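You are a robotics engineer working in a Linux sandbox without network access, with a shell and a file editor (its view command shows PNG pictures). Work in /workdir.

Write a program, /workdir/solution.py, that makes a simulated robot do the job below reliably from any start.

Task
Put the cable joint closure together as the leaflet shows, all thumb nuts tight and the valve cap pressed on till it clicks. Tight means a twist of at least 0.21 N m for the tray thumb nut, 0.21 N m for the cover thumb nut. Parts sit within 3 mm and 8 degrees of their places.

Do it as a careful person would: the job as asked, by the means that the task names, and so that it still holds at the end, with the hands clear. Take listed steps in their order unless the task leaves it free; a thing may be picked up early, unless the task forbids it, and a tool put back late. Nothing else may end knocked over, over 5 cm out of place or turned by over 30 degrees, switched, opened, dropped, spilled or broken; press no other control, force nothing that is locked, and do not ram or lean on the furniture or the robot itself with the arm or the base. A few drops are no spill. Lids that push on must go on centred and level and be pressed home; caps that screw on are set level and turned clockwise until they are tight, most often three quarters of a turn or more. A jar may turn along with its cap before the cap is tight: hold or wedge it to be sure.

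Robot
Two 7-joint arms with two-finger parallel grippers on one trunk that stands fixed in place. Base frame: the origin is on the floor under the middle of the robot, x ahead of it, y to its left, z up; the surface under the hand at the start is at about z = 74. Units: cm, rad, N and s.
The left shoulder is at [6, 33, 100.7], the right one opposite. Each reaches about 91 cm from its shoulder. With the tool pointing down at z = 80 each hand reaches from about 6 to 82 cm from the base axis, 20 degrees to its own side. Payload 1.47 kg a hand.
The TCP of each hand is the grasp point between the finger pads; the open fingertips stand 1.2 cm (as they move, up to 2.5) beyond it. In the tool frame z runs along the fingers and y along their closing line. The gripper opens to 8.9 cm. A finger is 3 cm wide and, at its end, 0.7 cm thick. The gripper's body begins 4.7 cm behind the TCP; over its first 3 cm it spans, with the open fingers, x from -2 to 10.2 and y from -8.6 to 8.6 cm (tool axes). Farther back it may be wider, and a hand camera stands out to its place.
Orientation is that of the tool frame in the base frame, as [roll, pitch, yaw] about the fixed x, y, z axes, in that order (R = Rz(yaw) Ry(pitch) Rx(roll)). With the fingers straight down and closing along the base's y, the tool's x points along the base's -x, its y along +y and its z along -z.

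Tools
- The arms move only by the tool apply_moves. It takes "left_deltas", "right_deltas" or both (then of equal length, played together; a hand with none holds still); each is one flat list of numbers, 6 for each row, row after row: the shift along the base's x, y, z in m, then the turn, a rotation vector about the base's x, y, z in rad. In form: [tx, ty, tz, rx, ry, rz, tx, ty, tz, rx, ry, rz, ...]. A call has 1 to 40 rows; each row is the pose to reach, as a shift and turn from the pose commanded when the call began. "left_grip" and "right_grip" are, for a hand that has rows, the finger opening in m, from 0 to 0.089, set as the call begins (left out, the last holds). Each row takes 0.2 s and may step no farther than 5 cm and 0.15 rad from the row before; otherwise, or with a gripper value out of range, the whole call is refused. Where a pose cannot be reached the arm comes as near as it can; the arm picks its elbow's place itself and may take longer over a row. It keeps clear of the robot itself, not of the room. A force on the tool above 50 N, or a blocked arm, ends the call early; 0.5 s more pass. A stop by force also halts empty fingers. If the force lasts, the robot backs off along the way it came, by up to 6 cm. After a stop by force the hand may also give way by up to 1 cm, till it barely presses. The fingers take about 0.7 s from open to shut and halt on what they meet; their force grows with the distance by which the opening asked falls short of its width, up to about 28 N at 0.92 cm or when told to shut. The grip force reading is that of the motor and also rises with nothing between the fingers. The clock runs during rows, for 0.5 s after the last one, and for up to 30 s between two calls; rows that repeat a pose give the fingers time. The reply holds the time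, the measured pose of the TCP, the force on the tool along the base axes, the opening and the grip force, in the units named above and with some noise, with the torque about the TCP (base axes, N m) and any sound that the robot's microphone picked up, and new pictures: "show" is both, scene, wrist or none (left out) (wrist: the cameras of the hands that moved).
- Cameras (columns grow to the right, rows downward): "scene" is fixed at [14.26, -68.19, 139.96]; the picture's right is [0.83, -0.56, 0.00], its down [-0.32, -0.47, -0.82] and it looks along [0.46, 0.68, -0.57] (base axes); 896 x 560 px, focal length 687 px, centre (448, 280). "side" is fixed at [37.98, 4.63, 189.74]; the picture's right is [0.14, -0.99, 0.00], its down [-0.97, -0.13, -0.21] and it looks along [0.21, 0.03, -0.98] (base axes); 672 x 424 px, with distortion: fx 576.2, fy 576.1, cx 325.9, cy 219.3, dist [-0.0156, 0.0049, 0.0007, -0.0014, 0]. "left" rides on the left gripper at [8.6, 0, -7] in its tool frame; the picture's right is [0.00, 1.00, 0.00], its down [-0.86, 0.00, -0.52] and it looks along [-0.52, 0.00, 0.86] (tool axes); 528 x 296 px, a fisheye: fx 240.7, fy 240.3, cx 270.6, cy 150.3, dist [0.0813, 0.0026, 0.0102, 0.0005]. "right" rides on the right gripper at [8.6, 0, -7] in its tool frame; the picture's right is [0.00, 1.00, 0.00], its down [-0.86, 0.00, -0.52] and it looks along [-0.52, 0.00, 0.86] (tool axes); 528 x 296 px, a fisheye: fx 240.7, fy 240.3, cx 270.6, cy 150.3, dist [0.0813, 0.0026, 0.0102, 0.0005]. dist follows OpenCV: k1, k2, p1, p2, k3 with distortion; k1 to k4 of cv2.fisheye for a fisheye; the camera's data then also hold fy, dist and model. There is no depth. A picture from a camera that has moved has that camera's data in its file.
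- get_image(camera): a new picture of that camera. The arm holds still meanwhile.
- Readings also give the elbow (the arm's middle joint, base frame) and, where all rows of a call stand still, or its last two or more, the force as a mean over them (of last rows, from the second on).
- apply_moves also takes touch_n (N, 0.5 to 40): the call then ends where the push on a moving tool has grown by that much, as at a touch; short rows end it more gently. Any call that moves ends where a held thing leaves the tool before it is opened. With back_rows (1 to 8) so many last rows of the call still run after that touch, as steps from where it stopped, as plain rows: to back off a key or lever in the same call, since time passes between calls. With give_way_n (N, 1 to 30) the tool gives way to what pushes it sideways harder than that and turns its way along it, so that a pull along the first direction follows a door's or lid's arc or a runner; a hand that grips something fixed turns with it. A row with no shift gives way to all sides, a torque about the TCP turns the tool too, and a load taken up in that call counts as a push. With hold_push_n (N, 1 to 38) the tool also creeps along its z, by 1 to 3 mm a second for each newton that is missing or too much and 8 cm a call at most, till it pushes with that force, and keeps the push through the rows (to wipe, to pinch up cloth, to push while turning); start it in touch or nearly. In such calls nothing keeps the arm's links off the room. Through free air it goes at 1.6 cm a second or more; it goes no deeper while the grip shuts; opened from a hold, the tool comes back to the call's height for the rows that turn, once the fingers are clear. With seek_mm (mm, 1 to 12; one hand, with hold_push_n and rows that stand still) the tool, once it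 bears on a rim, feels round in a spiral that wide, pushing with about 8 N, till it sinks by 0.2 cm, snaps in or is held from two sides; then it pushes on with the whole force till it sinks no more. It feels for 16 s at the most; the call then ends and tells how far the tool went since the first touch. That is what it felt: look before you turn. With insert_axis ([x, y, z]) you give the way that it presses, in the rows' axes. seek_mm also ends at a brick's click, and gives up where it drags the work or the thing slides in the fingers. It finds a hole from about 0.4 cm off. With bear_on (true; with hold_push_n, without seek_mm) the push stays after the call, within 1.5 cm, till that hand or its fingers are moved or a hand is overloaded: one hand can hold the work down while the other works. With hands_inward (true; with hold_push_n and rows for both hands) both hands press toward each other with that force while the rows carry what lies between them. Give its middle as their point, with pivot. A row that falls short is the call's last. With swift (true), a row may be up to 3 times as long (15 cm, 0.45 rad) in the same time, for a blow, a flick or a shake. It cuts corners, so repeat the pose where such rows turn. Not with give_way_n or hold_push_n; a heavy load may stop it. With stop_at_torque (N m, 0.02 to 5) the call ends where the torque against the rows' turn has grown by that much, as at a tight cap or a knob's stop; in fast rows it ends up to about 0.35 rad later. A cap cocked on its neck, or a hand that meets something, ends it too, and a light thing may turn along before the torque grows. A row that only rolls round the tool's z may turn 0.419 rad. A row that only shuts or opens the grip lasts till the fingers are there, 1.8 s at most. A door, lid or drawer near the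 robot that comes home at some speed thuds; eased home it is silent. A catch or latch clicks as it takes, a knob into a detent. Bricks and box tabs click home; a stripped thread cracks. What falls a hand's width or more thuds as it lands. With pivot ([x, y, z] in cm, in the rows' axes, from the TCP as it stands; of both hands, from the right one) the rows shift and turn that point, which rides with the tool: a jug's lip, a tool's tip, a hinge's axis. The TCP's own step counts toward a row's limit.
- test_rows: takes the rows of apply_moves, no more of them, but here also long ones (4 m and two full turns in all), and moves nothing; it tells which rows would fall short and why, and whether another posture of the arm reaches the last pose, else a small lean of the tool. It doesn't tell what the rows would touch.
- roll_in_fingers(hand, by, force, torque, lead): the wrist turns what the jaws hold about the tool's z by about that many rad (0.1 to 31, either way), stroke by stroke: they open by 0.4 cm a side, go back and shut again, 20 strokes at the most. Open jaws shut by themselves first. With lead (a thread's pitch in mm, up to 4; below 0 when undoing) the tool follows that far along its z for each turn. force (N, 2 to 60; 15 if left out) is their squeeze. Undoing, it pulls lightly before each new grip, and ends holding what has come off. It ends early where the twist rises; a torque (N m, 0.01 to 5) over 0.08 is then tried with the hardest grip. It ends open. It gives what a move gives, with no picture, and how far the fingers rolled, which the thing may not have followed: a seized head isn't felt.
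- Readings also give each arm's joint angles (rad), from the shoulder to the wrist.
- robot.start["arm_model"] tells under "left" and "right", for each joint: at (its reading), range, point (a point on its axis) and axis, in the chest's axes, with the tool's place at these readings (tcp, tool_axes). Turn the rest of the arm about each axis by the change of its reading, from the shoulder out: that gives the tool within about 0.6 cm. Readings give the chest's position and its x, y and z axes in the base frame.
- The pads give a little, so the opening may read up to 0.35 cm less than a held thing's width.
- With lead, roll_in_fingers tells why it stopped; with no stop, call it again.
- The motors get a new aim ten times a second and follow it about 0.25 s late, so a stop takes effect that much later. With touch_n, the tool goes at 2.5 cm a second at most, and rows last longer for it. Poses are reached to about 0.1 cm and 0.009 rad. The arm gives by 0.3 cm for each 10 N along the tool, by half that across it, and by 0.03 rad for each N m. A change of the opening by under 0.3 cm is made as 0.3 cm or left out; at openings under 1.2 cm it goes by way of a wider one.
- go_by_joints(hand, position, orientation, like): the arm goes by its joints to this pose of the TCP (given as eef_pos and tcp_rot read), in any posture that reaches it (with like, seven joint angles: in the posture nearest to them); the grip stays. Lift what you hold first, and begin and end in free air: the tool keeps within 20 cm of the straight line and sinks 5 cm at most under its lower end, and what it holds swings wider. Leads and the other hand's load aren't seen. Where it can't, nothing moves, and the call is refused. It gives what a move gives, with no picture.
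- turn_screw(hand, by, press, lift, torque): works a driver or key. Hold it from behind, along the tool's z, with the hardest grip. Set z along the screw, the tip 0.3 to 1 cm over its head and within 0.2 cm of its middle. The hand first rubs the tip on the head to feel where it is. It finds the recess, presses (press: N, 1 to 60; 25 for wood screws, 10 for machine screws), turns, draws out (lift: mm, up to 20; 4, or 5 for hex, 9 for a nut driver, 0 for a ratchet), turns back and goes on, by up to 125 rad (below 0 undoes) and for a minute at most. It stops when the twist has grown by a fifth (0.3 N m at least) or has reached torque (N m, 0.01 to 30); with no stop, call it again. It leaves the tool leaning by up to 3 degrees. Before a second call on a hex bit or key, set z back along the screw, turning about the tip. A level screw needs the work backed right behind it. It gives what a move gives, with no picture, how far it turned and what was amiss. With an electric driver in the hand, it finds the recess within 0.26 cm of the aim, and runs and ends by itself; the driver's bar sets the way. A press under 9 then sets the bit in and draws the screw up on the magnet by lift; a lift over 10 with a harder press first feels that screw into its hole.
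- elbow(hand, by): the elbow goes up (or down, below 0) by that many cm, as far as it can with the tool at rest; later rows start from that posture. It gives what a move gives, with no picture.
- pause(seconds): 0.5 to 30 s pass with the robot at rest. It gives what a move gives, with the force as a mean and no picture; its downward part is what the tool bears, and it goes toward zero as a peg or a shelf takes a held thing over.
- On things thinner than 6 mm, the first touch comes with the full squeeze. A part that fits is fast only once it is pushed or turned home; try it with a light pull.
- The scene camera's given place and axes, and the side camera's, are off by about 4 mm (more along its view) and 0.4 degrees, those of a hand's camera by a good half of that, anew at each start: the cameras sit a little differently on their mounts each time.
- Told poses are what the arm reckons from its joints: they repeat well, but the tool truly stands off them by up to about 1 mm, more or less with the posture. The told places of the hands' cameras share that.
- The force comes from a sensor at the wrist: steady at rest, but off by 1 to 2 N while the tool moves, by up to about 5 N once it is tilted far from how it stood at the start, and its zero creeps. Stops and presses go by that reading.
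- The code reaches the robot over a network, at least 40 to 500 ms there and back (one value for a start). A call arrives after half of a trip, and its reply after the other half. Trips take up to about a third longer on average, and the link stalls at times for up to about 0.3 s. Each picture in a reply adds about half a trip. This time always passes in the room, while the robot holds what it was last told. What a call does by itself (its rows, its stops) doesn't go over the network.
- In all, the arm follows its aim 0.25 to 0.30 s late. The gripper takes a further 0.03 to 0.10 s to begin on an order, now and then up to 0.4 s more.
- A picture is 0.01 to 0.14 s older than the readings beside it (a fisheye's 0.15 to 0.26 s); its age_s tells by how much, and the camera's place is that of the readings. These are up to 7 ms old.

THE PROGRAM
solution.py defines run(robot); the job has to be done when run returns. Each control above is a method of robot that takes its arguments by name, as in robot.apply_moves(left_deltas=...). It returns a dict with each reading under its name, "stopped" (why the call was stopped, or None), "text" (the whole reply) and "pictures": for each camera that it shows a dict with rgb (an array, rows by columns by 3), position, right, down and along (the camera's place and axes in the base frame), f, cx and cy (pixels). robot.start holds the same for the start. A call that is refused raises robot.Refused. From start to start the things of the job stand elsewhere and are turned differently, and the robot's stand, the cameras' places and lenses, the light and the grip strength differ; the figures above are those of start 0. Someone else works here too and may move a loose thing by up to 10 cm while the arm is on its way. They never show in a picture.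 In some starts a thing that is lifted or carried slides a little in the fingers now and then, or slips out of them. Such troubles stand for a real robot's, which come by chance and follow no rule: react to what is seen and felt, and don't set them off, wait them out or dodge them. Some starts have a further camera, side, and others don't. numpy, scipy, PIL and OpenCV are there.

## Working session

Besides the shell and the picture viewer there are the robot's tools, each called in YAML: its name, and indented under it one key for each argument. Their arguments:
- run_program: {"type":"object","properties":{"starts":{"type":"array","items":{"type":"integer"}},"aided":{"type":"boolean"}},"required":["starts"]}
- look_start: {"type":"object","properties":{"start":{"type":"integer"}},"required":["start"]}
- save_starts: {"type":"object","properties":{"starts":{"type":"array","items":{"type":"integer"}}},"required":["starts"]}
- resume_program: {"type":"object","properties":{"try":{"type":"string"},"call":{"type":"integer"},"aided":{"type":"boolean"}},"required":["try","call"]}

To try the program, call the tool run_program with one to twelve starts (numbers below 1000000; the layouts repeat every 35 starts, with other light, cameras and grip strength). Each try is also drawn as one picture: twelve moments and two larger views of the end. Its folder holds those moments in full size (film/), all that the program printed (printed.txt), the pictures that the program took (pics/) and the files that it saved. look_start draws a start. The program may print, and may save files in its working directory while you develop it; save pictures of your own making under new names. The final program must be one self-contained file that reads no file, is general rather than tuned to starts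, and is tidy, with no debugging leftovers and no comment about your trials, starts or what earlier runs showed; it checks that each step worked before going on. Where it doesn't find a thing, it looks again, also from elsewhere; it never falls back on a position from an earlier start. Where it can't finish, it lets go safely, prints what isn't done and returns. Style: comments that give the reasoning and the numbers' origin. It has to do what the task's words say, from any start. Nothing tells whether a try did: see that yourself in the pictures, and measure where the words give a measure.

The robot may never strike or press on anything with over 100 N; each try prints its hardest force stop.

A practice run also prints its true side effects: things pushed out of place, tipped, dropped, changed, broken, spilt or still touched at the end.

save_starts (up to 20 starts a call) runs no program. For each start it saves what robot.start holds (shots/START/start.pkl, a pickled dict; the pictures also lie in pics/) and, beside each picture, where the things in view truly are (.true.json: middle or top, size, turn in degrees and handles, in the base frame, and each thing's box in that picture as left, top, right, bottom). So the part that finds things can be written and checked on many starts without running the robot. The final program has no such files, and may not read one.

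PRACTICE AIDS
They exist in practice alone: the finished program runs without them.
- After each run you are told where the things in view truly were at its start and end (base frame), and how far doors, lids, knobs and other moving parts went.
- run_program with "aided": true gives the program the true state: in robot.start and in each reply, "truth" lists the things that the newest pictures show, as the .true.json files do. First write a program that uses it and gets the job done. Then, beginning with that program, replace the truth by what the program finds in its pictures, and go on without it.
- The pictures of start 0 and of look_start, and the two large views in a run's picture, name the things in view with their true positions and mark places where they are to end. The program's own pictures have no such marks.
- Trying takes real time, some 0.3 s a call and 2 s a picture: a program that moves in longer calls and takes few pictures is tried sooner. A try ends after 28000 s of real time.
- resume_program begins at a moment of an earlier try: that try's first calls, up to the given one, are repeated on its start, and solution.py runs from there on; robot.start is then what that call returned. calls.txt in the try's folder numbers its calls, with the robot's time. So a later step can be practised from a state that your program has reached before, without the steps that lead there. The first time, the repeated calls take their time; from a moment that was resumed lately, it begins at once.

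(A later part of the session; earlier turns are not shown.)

```bash
cd /workdir && cat src/f_arm.py src/g_plan.py
```

```text
# ------------------------------------------------------------------------------------------------
# Arms
# ------------------------------------------------------------------------------------------------

DOWN = frame(turn=(np.pi, 0, 0))    # fingers down, camera on the +x side
WRIST_RANGE = 2.7                   # the last joint stops at 3.05 rad either way
MAX_LEAN = 1.1


class Setback(Exception):
    """Something went wrong that another attempt may mend."""


class Slipped(Setback):
    """The part is no longer between the fingers."""


def lean_and_yaw(tool):
    """A tool pose as a yaw of the downward tool, then a lean about a level axis."""
    lean = unit(np.array([tool[1, 2], -tool[0, 2], 0])) * (np.pi - tilt(tool))
    upright = frame(turn=-lean) @ tool
    return lean, np.arctan2(upright[1, 0], upright[0, 0])


class Arm:
    """One arm: its latest readings, what it can reach, and straight moves between poses."""

    def __init__(self, robot, hand):
        self.robot, self.hand = robot, hand
        chest = frame(robot.start["chest position"])
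        chest[:3, :3] = np.array(robot.start["chest axes"]).T
        self.shoulder = carry(chest, robot.start["arm_model"][hand]["point"][0])
        self.side = np.sign(self.shoulder[1])
        self.read(robot.start)
        self.aim = self.pose    # the commanded pose, from which all rows count
        self.camera = Camera(robot.start["pictures"][hand], self.pose)

    def read(self, reply):
        value = {key[len(self.hand) + 1:]: reply[key] for key in reply if key.startswith(self.hand)}
        self.pose = frame(value["eef_pos"], Rotation.from_euler("xyz", value["tcp_rot"]).as_rotvec())
        self.opening = value["width"]
        self.force = np.array(value["contact_force"])
        self.torque = np.array(value["wrist_torque"])
        # How far the wrist is wound anticlockwise from having the camera away from the shoulder.
        self.wound = value["joint angles"][6] * self.side
        return reply

    def view(self, reply):
        return View(reply["pictures"][self.hand]["rgb"], self.camera, self.pose, self.opening)

    def bearing(self, tool):
        x, y = tool[:2, 3] - self.shoulder[:2]
        return np.arctan2(y, x)

    def slack(self, tool):
        """How much farther the arm could stretch.

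        From the arm model: the wrist lies 24.7 cm behind the TCP and 7.6 cm off the tool's axis,
        and gets 64.9 cm from the shoulder; the last half centimetre is left unused.
        """
        x, y, z = carry(inverse(tool), self.shoulder)
        return 64.4 - np.hypot(z + 24.7, np.hypot(x, y) - 7.6)

    def strain(self, tool):
        """A cost for holding the tool so: 0 is easy, inf impossible."""
        lean, yaw = lean_and_yaw(tool)
        lean, wound, slack = np.linalg.norm(lean), abs(wrap(yaw - self.bearing(tool))), self.slack(tool)
        if slack < 0 or lean > MAX_LEAN or wound > WRIST_RANGE:
            return np.inf
        across = max(0, -self.side * self.bearing(tool) - 0.6)
        return 2 * lean + 0.02 * wound ** 4 + 0.5 * np.exp(-slack / 2) + across

    def within_reach(self, tool):
        """The pose, leaned outward as far as it takes to get there."""
        axis = np.array([np.sin(self.bearing(tool)), -np.cos(self.bearing(tool)), 0])
        while self.slack(tool) < 0 and tilt(tool) > np.pi - MAX_LEAN:
            tool = nudged(tool, turn=0.02 * axis)
        return tool

    def path(self, waypoints, step, turn_step):
        """Row poses along straight lines; the wrist turns the way that avoids its end stop."""
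        here, rows = self.aim, []
        lean, yaw = lean_and_yaw(here)
        unwrapped = self.bearing(here) + self.wound
        yaw = unwrapped + wrap(yaw - unwrapped)
        for there in waypoints:
            new_lean, new_yaw = lean_and_yaw(there)
            nearest = yaw if abs(wrap(new_yaw - yaw)) < 0.3 else self.bearing(there)
            new_yaw = nearest + wrap(new_yaw - nearest)
            shift = there[:3, 3] - here[:3, 3]
            turn = abs(new_yaw - yaw) + np.linalg.norm(new_lean - lean)
            count = max(1, int(np.ceil(max(np.linalg.norm(shift) / step, turn / turn_step))))
            for t in np.arange(1, count + 1) / count:
                rows.append(frame(here[:3, 3] + t * shift, lean + t * (new_lean - lean))
                            @ flat(yaw=yaw + t * (new_yaw - yaw)) @ DOWN)
            here, lean, yaw = there, new_lean, new_yaw
        return rows

    def play(self, rows, opening=None, **options):
        """Send row poses, 40 to a call, and keep track of the commanded pose."""
        if opening is not None:
            options[self.hand + "_grip"] = float(np.clip(opening, 0, 8.9)) / 100
        for first in range(0, len(rows), 40):
            some = rows[first:first + 40]
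            deltas = [np.r_[(row[:3, 3] - self.aim[:3, 3]) / 100, turn_between(self.aim, row)]
                      for row in some]
            options[self.hand + "_deltas"] = np.concatenate(deltas).tolist()
            reply = self.read(self.robot.apply_moves(**options))
            miss, twist = self.pose[:3, 3] - some[-1][:3, 3], turn_between(some[-1], self.pose)
            if reply["stopped"] or "hold_push_n" in options:
                self.aim = self.pose
                if "left the tool" in (reply["stopped"] or ""):
                    raise Slipped("it slipped out of the fingers")
                break
            # A miss of under 1.5 mm is mostly the arm's own play; a larger one is in the count.
            trust = 0.3 if np.linalg.norm(miss) < 0.15 and np.linalg.norm(twist) < 0.015 else 1.0
            self.aim = nudged(some[-1], trust * miss, trust * twist)
            if np.linalg.norm(miss) > 1.5 or np.linalg.norm(twist) > 0.15:
                raise Setback("the %s arm fell short" % self.hand)
        return reply

    def move(self, *waypoints, step=4.5, **options):
        """Go through the waypoints in rows just inside the limits of 5 cm and 0.15 rad."""
        return self.play(self.path(waypoints, step, 0.3 if "swift" in options else 0.14), **options)

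    def feel(self, goal, force=4.0, step=0.45):
        """Move gently toward a pose; returns how far short of it the tool met something."""
        stopped = self.move(goal, step=step, touch_n=force)["stopped"]
        return np.linalg.norm(self.pose[:3, 3] - goal[:3, 3]) if stopped else 0.0

    def grip(self, opening):
        return self.move(self.aim, opening=opening)

    def look(self, *waypoints, **options):
        """Move, then take a picture.  Two still rows cover the picture's age and the arm's lag."""
        reply = self.move(*waypoints, waypoints[-1], waypoints[-1], show="wrist", **options)
        if reply["stopped"]:
            raise Setback("the %s hand met something" % self.hand)
        return self.view(reply)

    def screw(self, angle, step, sink=0.0, **options):
        """Turn clockwise about the tool's own axis; the first, still row lets the fingers finish."""
        shares = np.linspace(0, 1, int(np.ceil(abs(angle) / step)) + 1)
        return self.play([self.aim @ flat(z=t * sink, yaw=t * angle) for t in shares], **options)

    def unfold(self, tool):
        """Go by joints to a pose in free air, in the plain posture with the elbow up."""
        wound = wrap(lean_and_yaw(tool)[1] - self.bearing(tool))
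        like = np.array([-self.side * self.bearing(tool), 0, 0, 1.6, 0, 1.5, self.side * wound])
        self.read(self.robot.go_by_joints(
            hand=self.hand, position=tool[:3, 3].tolist(), like=like.tolist(),
            orientation=Rotation.from_matrix(tool[:3, :3]).as_euler("xyz").tolist()))
        self.aim = self.pose


# ------------------------------------------------------------------------------------------------
# Choosing grasps
# ------------------------------------------------------------------------------------------------

CRUISE = TABLE + 15.0   # TCP height at which any held part clears the studs, and a nut the valve
TIP_MARGIN = 0.12       # fingertips stay this far above the bench
ROOMY, SNUG = 0.7, 0.3  # air between each finger and the part, before and after holding it


@dataclass
class Plan:
    """How one arm takes a part, and where to."""
    arm: Arm
    grasp: np.ndarray       # the tool's pose in the part's frame
    width: float
    air: float = ROOMY
    goal: np.ndarray = None     # the part's pose at the end
    fits: bool = False          # whether that is its seat, or only a better place to take it from


def hand_points(opening):
    """Points all over the hand and its camera's bracket, in the tool's frame."""
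    points = []
    for low, high in [*gripper_shape(opening).boxes, np.array([(2, -3, -13), (11.5, 3, -5.2)])]:
        counts = np.ceil((high - low) / (0.6 if (high - low).max() < 4 else 1.3)).astype(int) + 1
        block = grid(*map(np.linspace, low, high, counts))
        points.append(block[((block == low) | (block == high)).any(1)])
    return np.vstack(points)


def crowding(tool, opening, blockers):
    """A cost for how close the hand comes to other things, there and on the last 2 cm in."""
    points = hand_points(opening)
    if carry(tool, points[points[:, 2] < -4.6])[:, 2].min() < TABLE + 0.5:
        return np.inf
    room = clearance(carry(tool, np.vstack([points, points - (0, 0, 2)])), blockers)
    return max(0, 1.2 - room) ** 2 + (8 - 20 * room) * (room < 0)


def grasps(kind, pose):
    """Ways to hold a part that lies so: (grasp, width, cost, whether it can be fitted like that)."""
    if kind.is_round:
        grips = [(yaw, kind.grips[0][1]) for yaw in np.arange(12) * np.pi / 12]
    else:
        grips = kind.grips
    # A tray that lies far off can be taken by its near end.
    offsets = (0, -2.5, 2.5, -5, 5) if 6 < kind.shape.high[0] < 8 else (0,)
    for (yaw, width), flip, offset, lean in itertools.product(
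            grips, (0, np.pi), offsets, np.arange(-12, 12) * np.pi / 12):
        grasp = flat(offset, 0, kind.tip + kind.bite, yaw + flip) @ frame(turn=(0, lean, 0)) @ DOWN
        tool = pose @ grasp
        if tilt(tool) < np.pi - MAX_LEAN:
            continue
        # A leaning finger reaches lowest with one corner, so that corner is brought to the part.
        tool = tool @ frame((tool[2, 0], 0, kind.bite - finger_length(width)))
        corners = grid(both(1.5), both(width / 2 + 1), [finger_length(width)])
        tool = raised(tool, max(0, TABLE + TIP_MARGIN - carry(tool, corners)[:, 2].min()))
        fits = width == kind.grips[0][1] and abs(lean) < (0.01 if kind.twist else 0.3)
        grasp = inverse(pose) @ tool
        if fits:
            grasp = raised(grasp, max(0, kind.tip - carry(grasp, corners)[:, 2].min()))
        yield grasp, width, 0.02 * offset ** 2 + 0.5 * (width != kind.grips[0][1]), fits


def likenesses(kind, pose):
    """All poses in which the part sits the same as in this one."""
    count = 12 if kind.is_round else 2
    return [pose @ flat(yaw=2 * np.pi * step / count) for step in range(count)]


def cheapest(options, pose, blockers):
    """Cost and plan of the best of the (cost so far, plan) options, once crowding is counted."""
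    best, taking = (np.inf, None), {}
    for cost, plan in sorted(options, key=lambda option: option[0]):
        if cost >= best[0]:
            break
        if id(plan.grasp) not in taking:
            taking[id(plan.grasp)] = min(
                (crowding(pose @ plan.grasp, plan.width + 2 * air, blockers) + 0.7 * (air == SNUG), air)
                for air in (ROOMY, SNUG))
        extra, plan.air = taking[id(plan.grasp)]
        if cost + extra < best[0]:
            cost += extra + crowding(plan.goal @ plan.grasp, plan.width + 2 * SNUG, blockers)
            best = min(best, (cost, plan), key=lambda option: option[0])
    return best


def fitting_options(arms, kind, pose, seat):
    """Ways to take a part from where it lies straight to its seat."""
    for grasp, width, cost, fits in grasps(kind, pose):
        for arm in arms if fits else ():
            taking = cost + arm.strain(pose @ grasp)
            for goal in likenesses(kind, seat) if np.isfinite(taking) else ():
                start, end = (wrap(lean_and_yaw(tool)[1] - arm.bearing(tool))
                              for tool in (pose @ grasp, goal @ grasp))
                # A nut needs room for a long first stroke, to catch the thread.
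                if not kind.twist or end > 1.0:
                    yield (taking + arm.strain(goal @ grasp) + 0.05 * abs(end - start),
                           Plan(arm, grasp, width, goal=goal, fits=True))


def stood_at(spot, yaw, way_up, kind, grasp, width):
    """A held part's pose when it, or else a fingertip, comes down on the bench; and its drop."""
    pose = flat(*spot, 0, yaw) @ way_up
    corners = carry(pose @ grasp, grid(both(1.5), [0], [finger_length(width)]))
    bottom = underside(kind.shape, pose)
    drop = max(0, bottom - corners[:, 2].min() + TIP_MARGIN / 2)
    return raised(pose, TABLE - bottom + drop), drop


def staging_options(arms, kind, pose, seat, spot):
    """Ways to stand a part on a free spot from which it can be fitted.

    One that is upside down takes two such moves: the first lays it on its side.
    """
    yaws = np.arange(12) * np.pi / 6
    onward = [min([10] + [cost for cost, _ in fitting_options(arms, kind, flat(*spot, TABLE, yaw), seat)])
              for yaw in yaws[:1 if kind.is_round else 6]]
    for grasp, width, cost, _ in grasps(kind, pose):
        for arm, quarters in itertools.product(arms, (0, -1, 1) if tilt(pose) > 2 else (0,)):
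            taking = cost + arm.strain(pose @ grasp) + 3 * abs(quarters)
            way_up = frame(turn=grasp[:3, 1] * quarters * np.pi / 2)
            for index, yaw in enumerate(yaws if np.isfinite(taking) else ()):
                goal, drop = stood_at(spot, yaw, way_up, kind, grasp, width)
                yield (taking + arm.strain(goal @ grasp) + 3 * drop + onward[index % len(onward)],
                       Plan(arm, grasp, width, goal=goal))
```

```bash
cd /workdir && cat src/h_job.py
```

```text
# ------------------------------------------------------------------------------------------------
# The bench: what lies where, and getting about over it
# ------------------------------------------------------------------------------------------------

AREA = ((26, -72), (100, 64))   # the part of the bench that the two arms cover
# Large and vivid things come first: once found, they rule out false finds in and on them.
WANTED = {SHELL: 1, COVER: 1, BLUE_TRAY: 1, ORANGE_TRAY: 2, GREEN_TRAY: 1, LID: 1, LINK: 1,
          LEAFLET: 1, CARTRIDGE: 1, RED_SEAL: 2, COVER_NUT: 5, CAP: 1, GREY_SEAL: 2}


class Bench:
    """Keeps track of the things, and moves the hands between them."""

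    def __init__(self, robot):
        self.robot = robot
        self.arms = [Arm(robot, "left"), Arm(robot, "right")]
        self.things = []
        self.clutter = np.zeros((0, 3))     # points of the bench where nothing may be stood

    def all(self, kind):
        return [thing for thing in self.things if thing.kind is kind]

    @property
    def shell(self):
        return self.all(SHELL)[0]

    def park(self, arm):
        rest = flat(38, 50 * arm.side, TABLE + 24) @ DOWN
        if gap(arm.aim, rest) > 2:
            self.travel(arm, rest, look=False)

    def route(self, arm, goal):
        """Waypoints up, across and down; across bends toward the shoulder to miss the leaflet."""
        ends = [arm.within_reach(raised(tool, max(0, CRUISE - tool[2, 3]))) for tool in (arm.aim, goal)]
        hand = hand_points(8.9)[::3]
        for back in (0, 8, 16):
            bends = [nudged(end, (-back, 0, 0)) for end in ends if back and end[0, 3] > 60]
            waypoints = [ends[0], *bends, ends[1], goal]
            rooms = [clearance(carry(row, hand), solids(self.all(LEAFLET)))
                     for row in arm.path(waypoints, 4, 0.3)]
            if min(rooms) >= min(1.5, rooms[0], rooms[-1]):
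                break
        return waypoints

    def travel(self, arm, goal, look=True, **options):
        """Take a hand to a pose in free air and, unless told not to, look from there."""
        goal = arm.within_reach(goal)
        go = arm.look if look else arm.move
        try:
            return go(*self.route(arm, goal), step=6, swift=True, **options)
        except Slipped:
            raise
        except Setback:
            # The elbow has wandered into a posture from which the arm cannot get there.
            arm.unfold(arm.within_reach(raised(goal, max(0, CRUISE + 5 - goal[2, 3]))))
            return go(goal, **options)

    def call(self, arm):
        """Clear the way for one arm."""
        for other in self.arms:
            if other is not arm:
                self.park(other)
        return arm

    def look_down(self, arm, x, y, height):
        """A view from this place; leaning the tool by 0.45 rad points the camera nearly down."""
        tool = DOWN @ frame(turn=(0, 0.45, 0))
        tool[:3, 3] = (x, y, TABLE + height) - carry(tool, arm.camera.mount[:3, 3])
        return self.travel(self.call(arm), tool, opening=8.9)

    def sweep(self, second=False):
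        """Views of the whole bench; a second sweep is lower and looks from between the first's."""
        places = [(50, 41), (78, 41), (78, 13), (50, 13)]
        if second:
            places = [(42, 52), (64, 52), (82, 30), (64, 27), (74, 3), (56, 3), (38, 3), (40, 27)]
        return [self.look_down(arm, x, y * arm.side, 27 if second else 36)
                for arm in self.arms for x, y in places]

    def calibrate(self, views):
        """Calibrate each camera on the shell, and settle which end of the shell is which."""
        shell, close = self.shell, []
        for arm in self.arms[::-1]:
            tool = flat(*shell.pose[:2, 3], CRUISE + 3, arm.bearing(shell.pose)) @ DOWN
            while arm.slack(tool) < 1:
                tool = tool @ flat(x=-0.5)
            # Views that differ only by a turn of the wrist show where the tool's true axis is.
            close += [self.travel(self.call(arm), tool @ flat(yaw=yaw)) for yaw in (-2.1, 0, 2.1)]
        for _ in range(2):
            for arm in self.arms:
                own = [view for view in views + close if view.camera is arm.camera]
                shell.pose = calibrate(arm.camera, SHELL.shape, shell.pose,
                                       best_views(own, SHELL.shape, shell.pose, 6), [])
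                note("calib", arm.hand, shell.pose, arm.camera.mount[:3, 3], arm.camera.centre, arm.camera.focal)
            note("ends", [round(float(edge_match(SHELL.shape, p, close, [])), 3) for p in likenesses(SHELL, shell.pose)])
            shell.pose = max(likenesses(SHELL, shell.pose),
                             key=lambda pose: edge_match(SHELL.shape, pose, close, []))
        return close

    def gather(self, views, kinds):
        """Add those things of these kinds that are still missing; returns whether all are there."""
        for kind in kinds:
            missing = WANTED[kind] - len(self.all(kind))
            if missing:
                note("search", kind.name)
                poses = search_bench(kind, views, solids(self.things), AREA, missing)
                self.things += [Thing(kind, pose) for pose in poses]
        return all(len(self.all(kind)) == WANTED[kind] for kind in kinds)

    def survey(self):
        """Find every part, looking a second time from elsewhere if one does not show."""
        views = [arm.view(self.robot.start) for arm in self.arms] + self.sweep()
        if not self.gather(views, [SHELL]):
            views = self.sweep(second=True)
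            if not self.gather(views, [SHELL]):
                raise Setback("the shell is nowhere to be seen")
        views += self.calibrate(views)
        if not self.gather(views, WANTED):
            self.gather(self.sweep(second=True), WANTED)
        for dull, vivid in DULLER.items():
            tones = {thing: vividness(vivid.shape, thing.pose, views, solids(self.things, thing))
                     for thing in self.all(vivid)}
            note("tones", np.array(list(tones.values())))
            # Brass and brown come out at 0.2 to 0.45, yellow and orange at 0.65 or more.
            if tones and min(tones.values()) < 0.62:
                min(tones, key=tones.get).kind = dull
        points = grid(*(np.arange(low - 4, high, 1.5) for low, high in zip(*AREA)), [TABLE])
        self.clutter = points[(colour_share(points, "mat", views, []) < 0.15) & (self.room(points) > 1.5)]

    def room(self, points, *but):
        """How far each point is from the nearest known thing."""
        return np.min([shape.box_distance(carry(inverse(pose), points))
                       for shape, pose in solids(self.things, *but)], axis=0)

    def free_spot(self, thing, seat, arm=None):
        """A place on the bare mat with room for the hand, in easy reach of the arms concerned."""
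        points = grid(np.arange(30, 72, 1.5), np.arange(-50, 50, 1.5), [TABLE + 0.5])
        room = np.minimum(self.room(points, thing), cKDTree(self.clutter).query(points)[0] + 1)
        room -= np.hypot(*thing.kind.shape.high[:2])
        cost = np.maximum(0, 6 - room) ** 2 + 0.02 * np.linalg.norm(points - thing.pose[:3, 3], axis=1)
        for user in (arm or self.nearest_arm(thing.pose), self.nearest_arm(seat)):
            away = np.linalg.norm(points[:, :2] - user.shoulder[:2], axis=1)
            cost += 0.1 * np.maximum(0, abs(away - 51) - 11) ** 2
        return points[cost.argmin(), :2]

    def nearest_arm(self, pose):
        return min(self.arms, key=lambda arm: np.linalg.norm(arm.shoulder - pose[:3, 3]))

    def place_shell(self, pose):
        self.shell.pose = pose
        for thing in self.things:
            if thing.seat is not None:
                thing.pose = pose @ thing.seat

    def track(self, thing, views, freedom=ON_BENCH):
        """Bring a thing's pose up to date; returns whether it is still about where it was."""
        score, pose = follow(thing.kind.shape, thing.pose, views, solids(self.things, thing), freedom)
        note("track", thing.kind.name, score, pose, pose[:3, 3] - thing.pose[:3, 3])
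        if score > SEEN:
            thing.pose = pose
        return score > SEEN

    def find_again(self, thing):
        """Look for a thing that was moved or has fallen: first around its last place, then all over."""
        x, y = np.clip(thing.pose[:2, 3], (40, -55), (80, 55))
        arm = self.nearest_arm(thing.pose)
        nearby = np.clip(thing.pose[:2, 3] + [(-17, -17), (17, 17)], *AREA)
        for area in (nearby, AREA):
            if area is nearby:
                views = [self.look_down(arm, x + dx, y + dy, 25) for dx, dy in ((3, -8), (-7, 0), (3, 8))]
            else:
                views = self.sweep(second=True)
            blockers = solids(self.things, thing)
            pose = search_fallen(thing.kind, views, blockers, area)
            if pose is not None:
                note("found again", thing.kind.name, pose)
                thing.pose = pose
                return
        raise Setback("the %s is nowhere to be seen" % thing.kind.name)


# ------------------------------------------------------------------------------------------------
# Fitting one part
# ------------------------------------------------------------------------------------------------

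PITCH = 0.1         # the studs are M6
TWIST_AIM = 1.4     # nuts are tightened to this many times what is asked, for the reading's error


class Step:
    """Takes one part to its seat, and deals with what goes wrong on the way."""

    def __init__(self, bench, kind, seat):
        self.bench, self.kind, self.seat = bench, kind, seat
        self.thing = self.plan = None
        self.holding = self.lost = False
        self.failed = []    # tool poses at which taking the part did not work

    @property
    def arm(self):
        return self.plan.arm

    @property
    def target(self):
        return self.bench.shell.pose @ self.seat

    def run(self):
        loose = [thing for thing in self.bench.all(self.kind) if thing.seat is None]
        if not loose:
            raise Setback("no %s is to be seen" % self.kind.name)
        self.thing = min(loose, key=lambda thing: self.plan_for(thing)[0])
        for _ in range(10):
            try:
                if self.attempt():
                    self.thing.seat, self.thing.pose = self.seat, self.target
                    return
            except (Setback, self.bench.robot.Refused) as trouble:
                print("%s: %s" % (self.kind.name, trouble))
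                note("SETBACK", self.kind.name, trouble)
                if isinstance(trouble, Slipped):
                    self.holding, self.lost = False, True
                    self.thing.pose = self.arm.pose @ inverse(self.plan.grasp)
        raise Setback("the %s would not go to its place" % self.kind.name)

    def attempt(self):
        """One pick and one place; returns whether the part is now fitted."""
        if self.holding:
            self.put_aside()
        if self.lost:
            self.bench.find_again(self.thing)
            self.lost = False
        self.take()
        if not self.plan.fits:
            self.put_down()
            return False
        self.insert()
        if self.kind.twist:
            self.tighten()
        self.check_seated(self.release())
        return True

    def plan_for(self, thing):
        """Cost and plan of the best next move with a thing."""
        bench = self.bench

        def best(options):
            options = [(cost + 3 * sum(gap(tool, thing.pose @ plan.grasp) < 1.5 and np.linalg.norm(
                turn_between(tool, thing.pose @ plan.grasp)) < 0.4 for tool in self.failed), plan)
                for cost, plan in options]
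            return cheapest(options, thing.pose, solids(bench.things, thing))

        direct = best(fitting_options(bench.arms, self.kind, thing.pose, self.target))
        if direct[0] < 5:
            return direct
        spot = bench.free_spot(thing, self.target)
        cost, plan = best(staging_options(bench.arms, self.kind, thing.pose, self.target, spot))
        return min(direct, (cost + 2, plan), key=lambda option: option[0])

    def approach(self):
        """Come up to the part, measuring it from 10 cm and again from just above it."""
        cost, self.plan = self.plan_for(self.thing)
        if self.plan is None:
            self.lost = True
            raise Setback("no hand can get at it")
        thing, plan = self.thing, self.plan
        note("PLAN", self.kind.name, cost, plan.arm.hand, plan.fits, plan.air, thing.pose, thing.pose @ plan.grasp, plan.goal @ plan.grasp)
        far = self.bench.travel(self.bench.call(self.arm), thing.pose @ plan.grasp @ flat(z=-10),
                                opening=plan.width + 2 * plan.air)
        self.lost = not self.bench.track(thing, [far])
        if not self.lost:
            near = self.arm.look(thing.pose @ plan.grasp @ flat(z=-3.2), step=2.5)
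            self.lost = not self.bench.track(thing, [near])
        if self.lost:
            raise Setback("it is not where it was")
        self.bench.track(thing, [far, near], NEAR_BENCH)

    def take(self):
        self.approach()
        arm, tool, width = self.arm, self.thing.pose @ self.plan.grasp, self.plan.width
        self.failed.append(tool)
        if arm.move(tool @ flat(z=-2.7), tool, step=0.5, touch_n=4)["stopped"]:
            if np.linalg.norm(arm.pose[:3, 3] - tool[:3, 3]) > 0.25:
                arm.move(tool @ flat(z=-8))
                raise Setback("the fingers met something on the way in")
        arm.grip(0)
        note("gripped", arm.opening - width, arm.pose[:3, 3] - tool[:3, 3])
        # The pads give by up to 0.35 cm.
        if not -0.4 < arm.opening - width < 0.3:
            arm.grip(width + 2 * self.plan.air)
            arm.move(tool @ flat(z=-8))
            raise Setback("the fingers did not close on it")
        self.failed.pop()
        self.holding = True
        # Closing centres the part between the fingers; along the other two axes it stays put.
        self.plan.grasp = self.plan.grasp @ frame(carry(inverse(tool), arm.pose[:3, 3]) * (1, 0, 1))
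        arm.move(arm.aim @ flat(z=-4), step=2)

    def carry_over(self, tool):
        """Carry the part to above a tool pose and look; returns the view and whether it has slid."""
        view = self.bench.travel(self.arm, raised(tool, max(3, CRUISE - tool[2, 3])))
        if self.arm.opening < self.plan.width - 0.6:
            raise Slipped("it slipped out of the fingers")
        shape, held = self.kind.shape, self.arm.pose @ inverse(self.plan.grasp)
        seen = refine(shape, held, [view], [], np.array([0.2, 0.03, 0.2, 0.005, 0.1, 0.005]),
                      (12, 8, 5, 3, 2), self.arm.pose[:3, :3])
        slide = np.linalg.norm(carry(seen, shape.points) - carry(held, shape.points), axis=1).mean()
        note("inhand", self.kind.name, slide, (seen - held)[:3, 3] @ self.arm.pose[:3, :3], turn_between(held, seen) @ self.arm.pose[:3, :3], edge_match(shape, held, [view], []), edge_match(shape, seen, [view], []))
        self.thing.pose = held
        return view

    def put_aside(self):
        """Stand the held part on a free spot, to take it afresh."""
        spot = self.bench.free_spot(self.thing, self.target, self.arm)
        goals = [stood_at(spot, yaw, self.plan.goal - frame(self.plan.goal[:3, 3]) + np.eye(4), self.kind,
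                          self.plan.grasp, self.plan.width)[0] for yaw in np.arange(12) * np.pi / 6]
        blockers = solids(self.bench.things, self.thing)
        self.plan.goal = min(goals, key=lambda goal: self.arm.strain(goal @ self.plan.grasp) + crowding(
            goal @ self.plan.grasp, self.plan.width + 2 * SNUG, blockers))
        self.put_down()

    def put_down(self):
        self.carry_over(self.plan.goal @ self.plan.grasp)
        tool = self.plan.goal @ self.plan.grasp
        self.arm.move(raised(tool, 2.5), step=2.5)
        if self.arm.feel(raised(tool, -0.3), force=3) > 1.0:
            self.bench.clutter = np.vstack([self.bench.clutter, self.plan.goal[:3, 3]])
            raise Setback("something lies where it was to be stood")
        self.thing.pose = raised(self.plan.goal, TABLE - underside(self.kind.shape, self.plan.goal))
        self.release()

    def release(self):
        """Open a little, draw the fingers out and look back at the part."""
        self.arm.grip(self.plan.width + 2 * SNUG)
        self.holding = False
        return self.arm.look(self.arm.within_reach(self.arm.aim @ flat(z=-7)), step=2.5)

    def aim(self, view):
        """The tool's pose with the part in its seat, from a view of the work from above that."""
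        bench, cover = self.bench, self.bench.all(COVER)[0]
        relative = inverse(bench.shell.pose) @ self.plan.goal
        base = bench.shell if cover.seat is None else cover
        if self.kind is not COVER and not bench.track(base, [view], NEAR_BENCH):
            raise Setback("the shell is not where it was")
        bench.place_shell(base.pose if base is bench.shell else base.pose @ inverse(cover.seat))
        self.plan.goal = goal = bench.shell.pose @ relative
        if self.kind is COVER_NUT:
            # The cover has a millimetre of play on the studs, so the stud itself is the mark.
            goal = refine(STUD, goal, [view], solids([self.thing]), np.array([0.1, 0.1, 0, 0, 0, 0]), (3, 2, 1.5))
            note("stud", goal[:3, 3] - self.plan.goal[:3, 3], edge_match(STUD, goal, [view], solids([self.thing])))
        return goal @ self.plan.grasp

    def insert(self):
        arm, kind = self.arm, self.kind
        for _ in range(3):
            tool = self.aim(self.carry_over(self.plan.goal @ self.plan.grasp))
            arm.move(raised(tool, kind.lead + 0.8), step=2.5)
            arm.feel(raised(tool, -0.3))
            note("touch", kind.name, arm.pose[:3, 3] - tool[:3, 3])
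            if arm.pose[2, 3] - tool[2, 3] > kind.lead - 0.2:
                arm.move(arm.aim, hold_push_n=min(kind.push, 10), seek_mm=3, insert_axis=[0, 0, -1])
                note("seek", kind.name, arm.pose[:3, 3] - tool[:3, 3])
            if arm.pose[2, 3] - tool[2, 3] > kind.lead - 0.2:
                continue
            if kind.twist:
                return
            arm.move(*[arm.aim] * 6, hold_push_n=kind.push, insert_axis=[0, 0, -1])
            note("pressed", kind.name, arm.pose[:3, 3] - tool[:3, 3], arm.force)
            if arm.pose[2, 3] - tool[2, 3] < 0.25:
                return
        raise Setback("it did not go in")

    def tighten(self):
        """Run the nut down in long strokes with a light grip, then twist it tight with a hard one."""
        arm, width, aim = self.arm, self.plan.width, TWIST_AIM * self.kind.twist
        arm.screw(arm.wound + WRIST_RANGE, 0.3, hold_push_n=4)
        for _ in range(14):
            arm.screw(arm.wound - WRIST_RANGE, 0.41, opening=width + 1.0)
            stroke = arm.wound + WRIST_RANGE
            if arm.screw(stroke, 0.41, PITCH * stroke / (2 * np.pi), opening=width - 0.45,
                         stop_at_torque=0.1)["stopped"]:
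                break
        for _ in range(4):
            arm.screw(min(arm.wound, -0.01), 0.41, opening=width + 1.0)
            zero = arm.torque[2]
            stopped = arm.screw(2.0, 0.06, opening=0, stop_at_torque=aim)["stopped"]
            note("twist", arm.torque[2] - zero)
            if stopped:
                return
        raise Setback("it turns without getting tight")

    def check_seated(self, view):
        self.thing.pose = self.plan.goal
        base = self.bench.shell if self.bench.all(COVER)[0].seat is None else self.bench.all(COVER)[0]
        if self.kind is not COVER:
            self.aim(view)
        self.thing.pose = self.plan.goal
        score, pose = best_fit(self.kind.shape, [self.plan.goal], [view], solids(self.bench.things, self.thing),
                               np.array([0.05, 0.05, 0.5, 0.01, 0.01, 0.02]))
        note("seated", self.kind.name, score, carry(inverse(self.bench.shell.pose), pose[:3, 3]) - self.seat[:3, 3])


def run(robot):
    bench = Bench(robot)
    todo = list(STEPS)
    try:
        bench.survey()
        while todo:
            Step(bench, *todo[0]).run()
            todo.pop(0)
    except (Setback, robot.Refused) as trouble:
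        print("Stopped: %s.  Not fitted: %s." % (trouble, ", ".join(kind.name for kind, _ in todo)))
    for arm in bench.arms:
        bench.park(arm)
```

```bash
cd /workdir && cat dev/note.py dev/spy.py dev/x.py dev/lib.py dev/ed.py tr.sh lay.py; ls runs shots | head -80
```

```text
def _fmt(a):
    import numpy as np
    if isinstance(a,np.ndarray) and a.shape==(4,4):
        t=np.degrees(np.arccos(np.clip(abs(a[2,2]) if False else a[2,2],-1,1)))
        return '<%.2f,%.2f,%.2f y%.1f t%.1f>'%(*a[:3,3],np.degrees(np.arctan2(a[1,0],a[0,0])),t)
    if isinstance(a,np.ndarray): return str(a.round(3).tolist()).replace(' ','')
    if isinstance(a,(float,np.floating)): return '%.3f'%a
    return str(a)
_NOTE=[None]
def note(*a):
    if _NOTE[0] is not False: print('#',*map(_fmt,a),file=_NOTE[0],flush=True)
import pickle as _pk, os as _os, time as _tm, re as _re
class Spy:
    def __init__(s,r):
        s._r=r; s.start=r.start; s.Refused=r.Refused; s.npic=0; s.state={}; s.n=0; s.f=open('trace.txt','w'); s.t0=_tm.time(); _NOTE[0]=s.f
        s._keep(r.start)
    def _keep(s,o):
        s.state={**s.state,**{k:v for k,v in o.items() if k!='pictures'}}
        for c,p in o.get('pictures',{}).items():
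            b=_BENCH[0]; extra={}
            if b: extra=dict(cams={a.hand:dict(vars(a.camera)) for a in b.arms},things=[(t.kind.name,t.pose,t.seat) for t in b.things],clutter=b.clutter.astype('f2'))
            e=dict(cam=c,pic=p,state=s.state,call=s.n,**extra); print('    pic',s.npic,c,file=s.f); s.npic+=1
            with open('log.pks','ab') as f: _pk.dump(e,f)
    def __getattr__(s,name):
        def call(**k):
            hs=[h for h in('left','right') if h+'_deltas' in k or k.get('hand')==h]
            kk={a:(f'{len(b)//6}x'+str([round(v*m,2) for v,m in zip(b[-6:],(100,100,100,1,1,1))]).replace(' ','') if a.endswith('deltas') else (round(b,4) if isinstance(b,float) else np.round(b,2).tolist() if isinstance(b,list) else b)) for a,b in k.items() if a not in('show','insert_axis')}
            try: o=getattr(s._r,name)(**k)
            except s.Refused as e:
                print('REFUSED',name,kk,e,file=s.f,flush=True); raise
            s.n+=1
            line=f'{s.n} t={o.get("time_s")} '+(name+' ' if name!='apply_moves' else '')+' '.join(f'{a}={b}' for a,b in kk.items()).replace('_deltas','')
            for h in hs:
                if h+'_eef_pos' in o: line+=f" -> p={o[h+'_eef_pos']} F={o[h+'_contact_force']} Tz={o[h+'_wrist_torque'][2]} w={o[h+'_width']} g={o[h+'_finger_force']} q={[round(v,1) for v in o[h+'_joint angles']]}".replace(', ',',')
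            ex=[l for l in o['text'].split('\n') if not l.startswith(('left_','right_','chest','time_s','taken')) and 'joints allow' not in l]
            print(line,*(['!!',_re.sub('; the commanded pose.*?(got|one)','',' / '.join(ex)).replace('the force on the tool changed by as much as was asked','touch')] if ex else []),file=s.f)
            s._keep(o); s.f.flush(); return o
        return call
_BENCH=[None]
_binit=Bench.__init__
def _bi(self,robot): _binit(self,robot); _BENCH[0]=self
Bench.__init__=_bi
_run=run
START=int(_re.findall(r'start(\d+)',_os.getcwd()+' start0')[0])
def run(robot):
    robot=Spy(robot); _run(robot); note('END',robot.state['time_s'],_tm.time()-robot.t0)
_S=list(STEPS)
STEPS[:]=[_S[i] for i in {0:(0,1,2,3,4,5),1:(6,7,8,9,10,11),2:(12,13,17),14:(4,5,0,3,6)}[START]]
import glob,pickle,sys,json,os,time
sys.path.insert(0,'/workdir')
exec(open('/workdir/dev/note.py').read())
for f in sorted(glob.glob('/workdir/src/*.py')): exec(compile(open(f).read(),f,'exec'))
from mont import mont
np.set_printoptions(precision=3,suppress=True,linewidth=170)
def toolpose(st,h): return frame(st[h+'_eef_pos'],Rotation.from_euler('xyz',st[h+'_tcp_rot']).as_rotvec())
def loadlog(r):
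    if os.path.exists(f'/workdir/runs/{r}/log.pkl'): return pickle.load(open(f'/workdir/runs/{r}/log.pkl','rb'))
    L=[]
    with open(f'/workdir/runs/{r}/log.pks','rb') as f:
        try:
            while True: L.append(pickle.load(f))
        except (EOFError,pickle.UnpicklingError): return L
def mkviews(L,cams=None):
    cams={} if cams is None else cams; V=[]
    for e in L:
        h=e['cam']
        if h not in('left','right'): continue
        T=toolpose(e['state'],h)
        if h not in cams: cams[h]=Camera(e['pic'],T)
        V.append(View(e['pic']['rgb'],cams[h],T,e['state'][h+'_width']))
    return V
def overlay(view,items,scale=2,blockers=(),crop=None):
    im=cv2.resize(np.clip(view.rgb,0,255).astype(np.uint8)[...,::-1],None,fx=scale,fy=scale,interpolation=cv2.INTER_CUBIC)
    for sh,P in items:
        pts,_=visible_edges(view,sh,P,list(blockers))
        for u,v in view.pixels(carry(P,pts)): cv2.circle(im,(int(((u+.5)*scale-.5)*8),int(((v+.5)*scale-.5)*8)),6,(255,0,255),-1,cv2.LINE_AA,3)
    if crop:
        sh,P=items[0]; c=view.pixels(carry(P,sh.middle))*scale; im=cv2.getRectSubPix(im,(crop,crop),(float(c[0]),float(c[1])))
    return im
import glob
def sub(a,b,n=1):
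    hits=[f for f in glob.glob('/workdir/src/*.py') if a in open(f).read()]
    c=sum(open(f).read().count(a) for f in hits)
    if c==0 or (n and c!=n): print('!! EDIT FAILED',c,a[:70].replace('\n','|')); return
    for f in hits:
        s=open(f).read().replace(a,b); open(f,'w').write(s)
def between(a,z,b):
    """replace from a up to (not including) z"""
    hits=[f for f in glob.glob('/workdir/src/*.py') if a in open(f).read()]
    if len(hits)!=1: print('!! EDIT FAILED',len(hits),a[:70]); return
    s=open(hits[0]).read(); i=s.index(a); j=s.index(z,i+len(a)) if z else len(s); open(hits[0],'w').write(s[:i]+b+s[j:])
#!/bin/bash
# tr.sh RUN FROM TO : calls and notes
awk -v a=$2 -v b=$3 '/^[0-9]+ t=/{n=$1} n>=a&&n<=b' /workdir/runs/$1/trace.txt | grep -v '   cand' | sed -e 's/swift=True //' -e 's/stopped in row/row/' | tr '\n' '\r' | sed 's/\r    pic \([0-9]*\) [a-z]*/ P\1/g' | tr '\r' '\n' | cut -c1-${4:-230}
import json,glob,pickle,numpy as np
def things(s):
    T={}
    for f in glob.glob(f'/workdir/shots/{s}/pics/*.true.json'):
        for t in json.load(open(f))['things']:
            T[(t['name'],tuple(t['centre']))]=t
    return sorted(T.values(),key=lambda t:t['name'])
def start(s): return pickle.load(open(f'/workdir/shots/{s}/start.pkl','rb'))
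if __name__=='__main__':
  for s in range(40):
    d=start(s)
    T=things(s)
    sh=[t for t in T if t['name']=='closure shell'][0]
    cv=[t for t in T if t['name']=='closure cover'][0]
    print(s,len(T),list(d['pictures']),d['left_eef_pos'],d['right_eef_pos'],d['pictures']['scene']['position'],sh['centre'],sh['yaw'],sh['size'],cv['centre'],cv['yaw'])
runs:
003_start0
004_start0
005_start0
006_start0
006_start14
006_start20
006_start3
006_start5
006_start8
007_start0
007_start105
007_start35
007_start70
008_start0
008_start1
008_start14
008_start2

shots:
0
1
10
11
12
13
14
15
16
17
18
19
2
20
21
22
23
24
25
26
27
28
29
3
30
31
32
33
34
35
36
37
38
39
4
5
6
7
8
9
```

```bash
cd /workdir && ls runs/008_start0 && wc -l runs/008_start*/trace.txt && ./tr.sh 008_start2 1 10 200 2>&1 | head -20; nproc; free -g
```

```text
calls.txt
film
film.png
log.pks
pics
printed.txt
solution.py
trace.txt
   451 runs/008_start0/trace.txt
   412 runs/008_start1/trace.txt
   306 runs/008_start14/trace.txt
   237 runs/008_start2/trace.txt
  1406 total
1 t=3.4 right=13x[1.08,-36.97,-11.22,0.0,-0.0,3.14] -> p=[37.97,-50.06,97.99] F=[-0.3,0.0,-0.4] Tz=0.0 w=8.88 g=0.0 q=[0.0,-0.4,-0.5,2.4,-0.2,1.2,-0.3]
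2 t=7.6 left_grip=0.089 left=16x[2.67,23.11,-2.24,0.7,0.0,-3.06] -> p=[45.34,41.03,99.93] F=[0.0,0.3,-0.3] Tz=-0.01 w=8.88 g=0.0 q=[-0.1,-0.6,-0.1,2.6,0.1,0.6,-0.3] P4
3 t=10.8 left_grip=0.089 left=9x[27.99,0.01,-0.01,0.0,-0.0,-0.0] -> p=[73.31,40.99,99.9] F=[-0.1,0.3,-0.2] Tz=-0.01 w=8.88 g=0.1 q=[-0.1,0.4,-0.1,1.6,0.1,0.7,-0.2] P5
4 t=13.9 left_grip=0.089 left=9x[0.0,-27.98,-0.0,0.0,-0.0,0.0] -> p=[73.3,13.06,99.88] F=[0.1,0.2,-0.1] Tz=0.0 w=8.88 g=0.0 q=[0.4,0.5,-0.1,1.4,-0.1,0.8,0.4] P6
5 t=16.9 left_grip=0.089 left=9x[-28.0,0.0,0.0,-0.0,-0.0,-0.0] -> p=[45.32,13.06,99.89] F=[0.1,0.2,-0.3] Tz=-0.01 w=8.88 g=0.0 q=[0.5,-0.4,0.0,2.5,-0.4,0.7,0.8] P7
6 t=20.8 left=9x[-7.32,36.94,-1.89,-0.0,0.45,0.0] -> p=[38.05,49.94,97.99] F=[0.0,0.1,0.2] Tz=0.02 w=8.88 g=0.0 q=[0.4,-0.5,-0.7,2.4,-0.4,1.2,-0.2]
7 t=22.9 right_grip=0.089 right=6x[7.36,9.12,2.25,0.0,-0.45,0.0] -> p=[45.38,-40.87,100.28] F=[0.0,-0.1,-0.2] Tz=0.01 w=8.88 g=0.0 q=[0.1,-0.6,-0.3,2.6,-0.1,0.7,-0.1] P8
8 t=25.9 right_grip=0.089 right=9x[27.99,-0.01,-0.01,-0.0,0.0,0.0] -> p=[73.35,-40.85,100.2] F=[0.2,0.0,-0.2] Tz=0.0 w=8.88 g=0.1 q=[0.2,0.4,-0.4,1.6,0.3,0.7,-0.3] P9
9 t=28.9 right_grip=0.089 right=9x[-0.0,27.98,0.01,-0.0,0.0,0.0] -> p=[73.39,-12.89,100.27] F=[0.1,0.0,0.1] Tz=0.0 w=8.88 g=0.0 q=[0.6,0.5,-0.4,1.4,0.1,0.8,0.3] P10
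10 t=31.9 right_grip=0.089 right=9x[-28.01,-0.0,-0.01,-0.0,0.0,0.0] -> p=[45.36,-12.9,100.21] F=[0.1,0.0,-0.3] Tz=0.0 w=8.88 g=0.0 q=[0.9,-0.4,-0.3,2.4,-0.5,0.8,0.9] P11
# search shell
2
               total        used        free      shared  buff/cache   available
Mem:               3           0           3           0           0           3
Swap:              0           0           0
```

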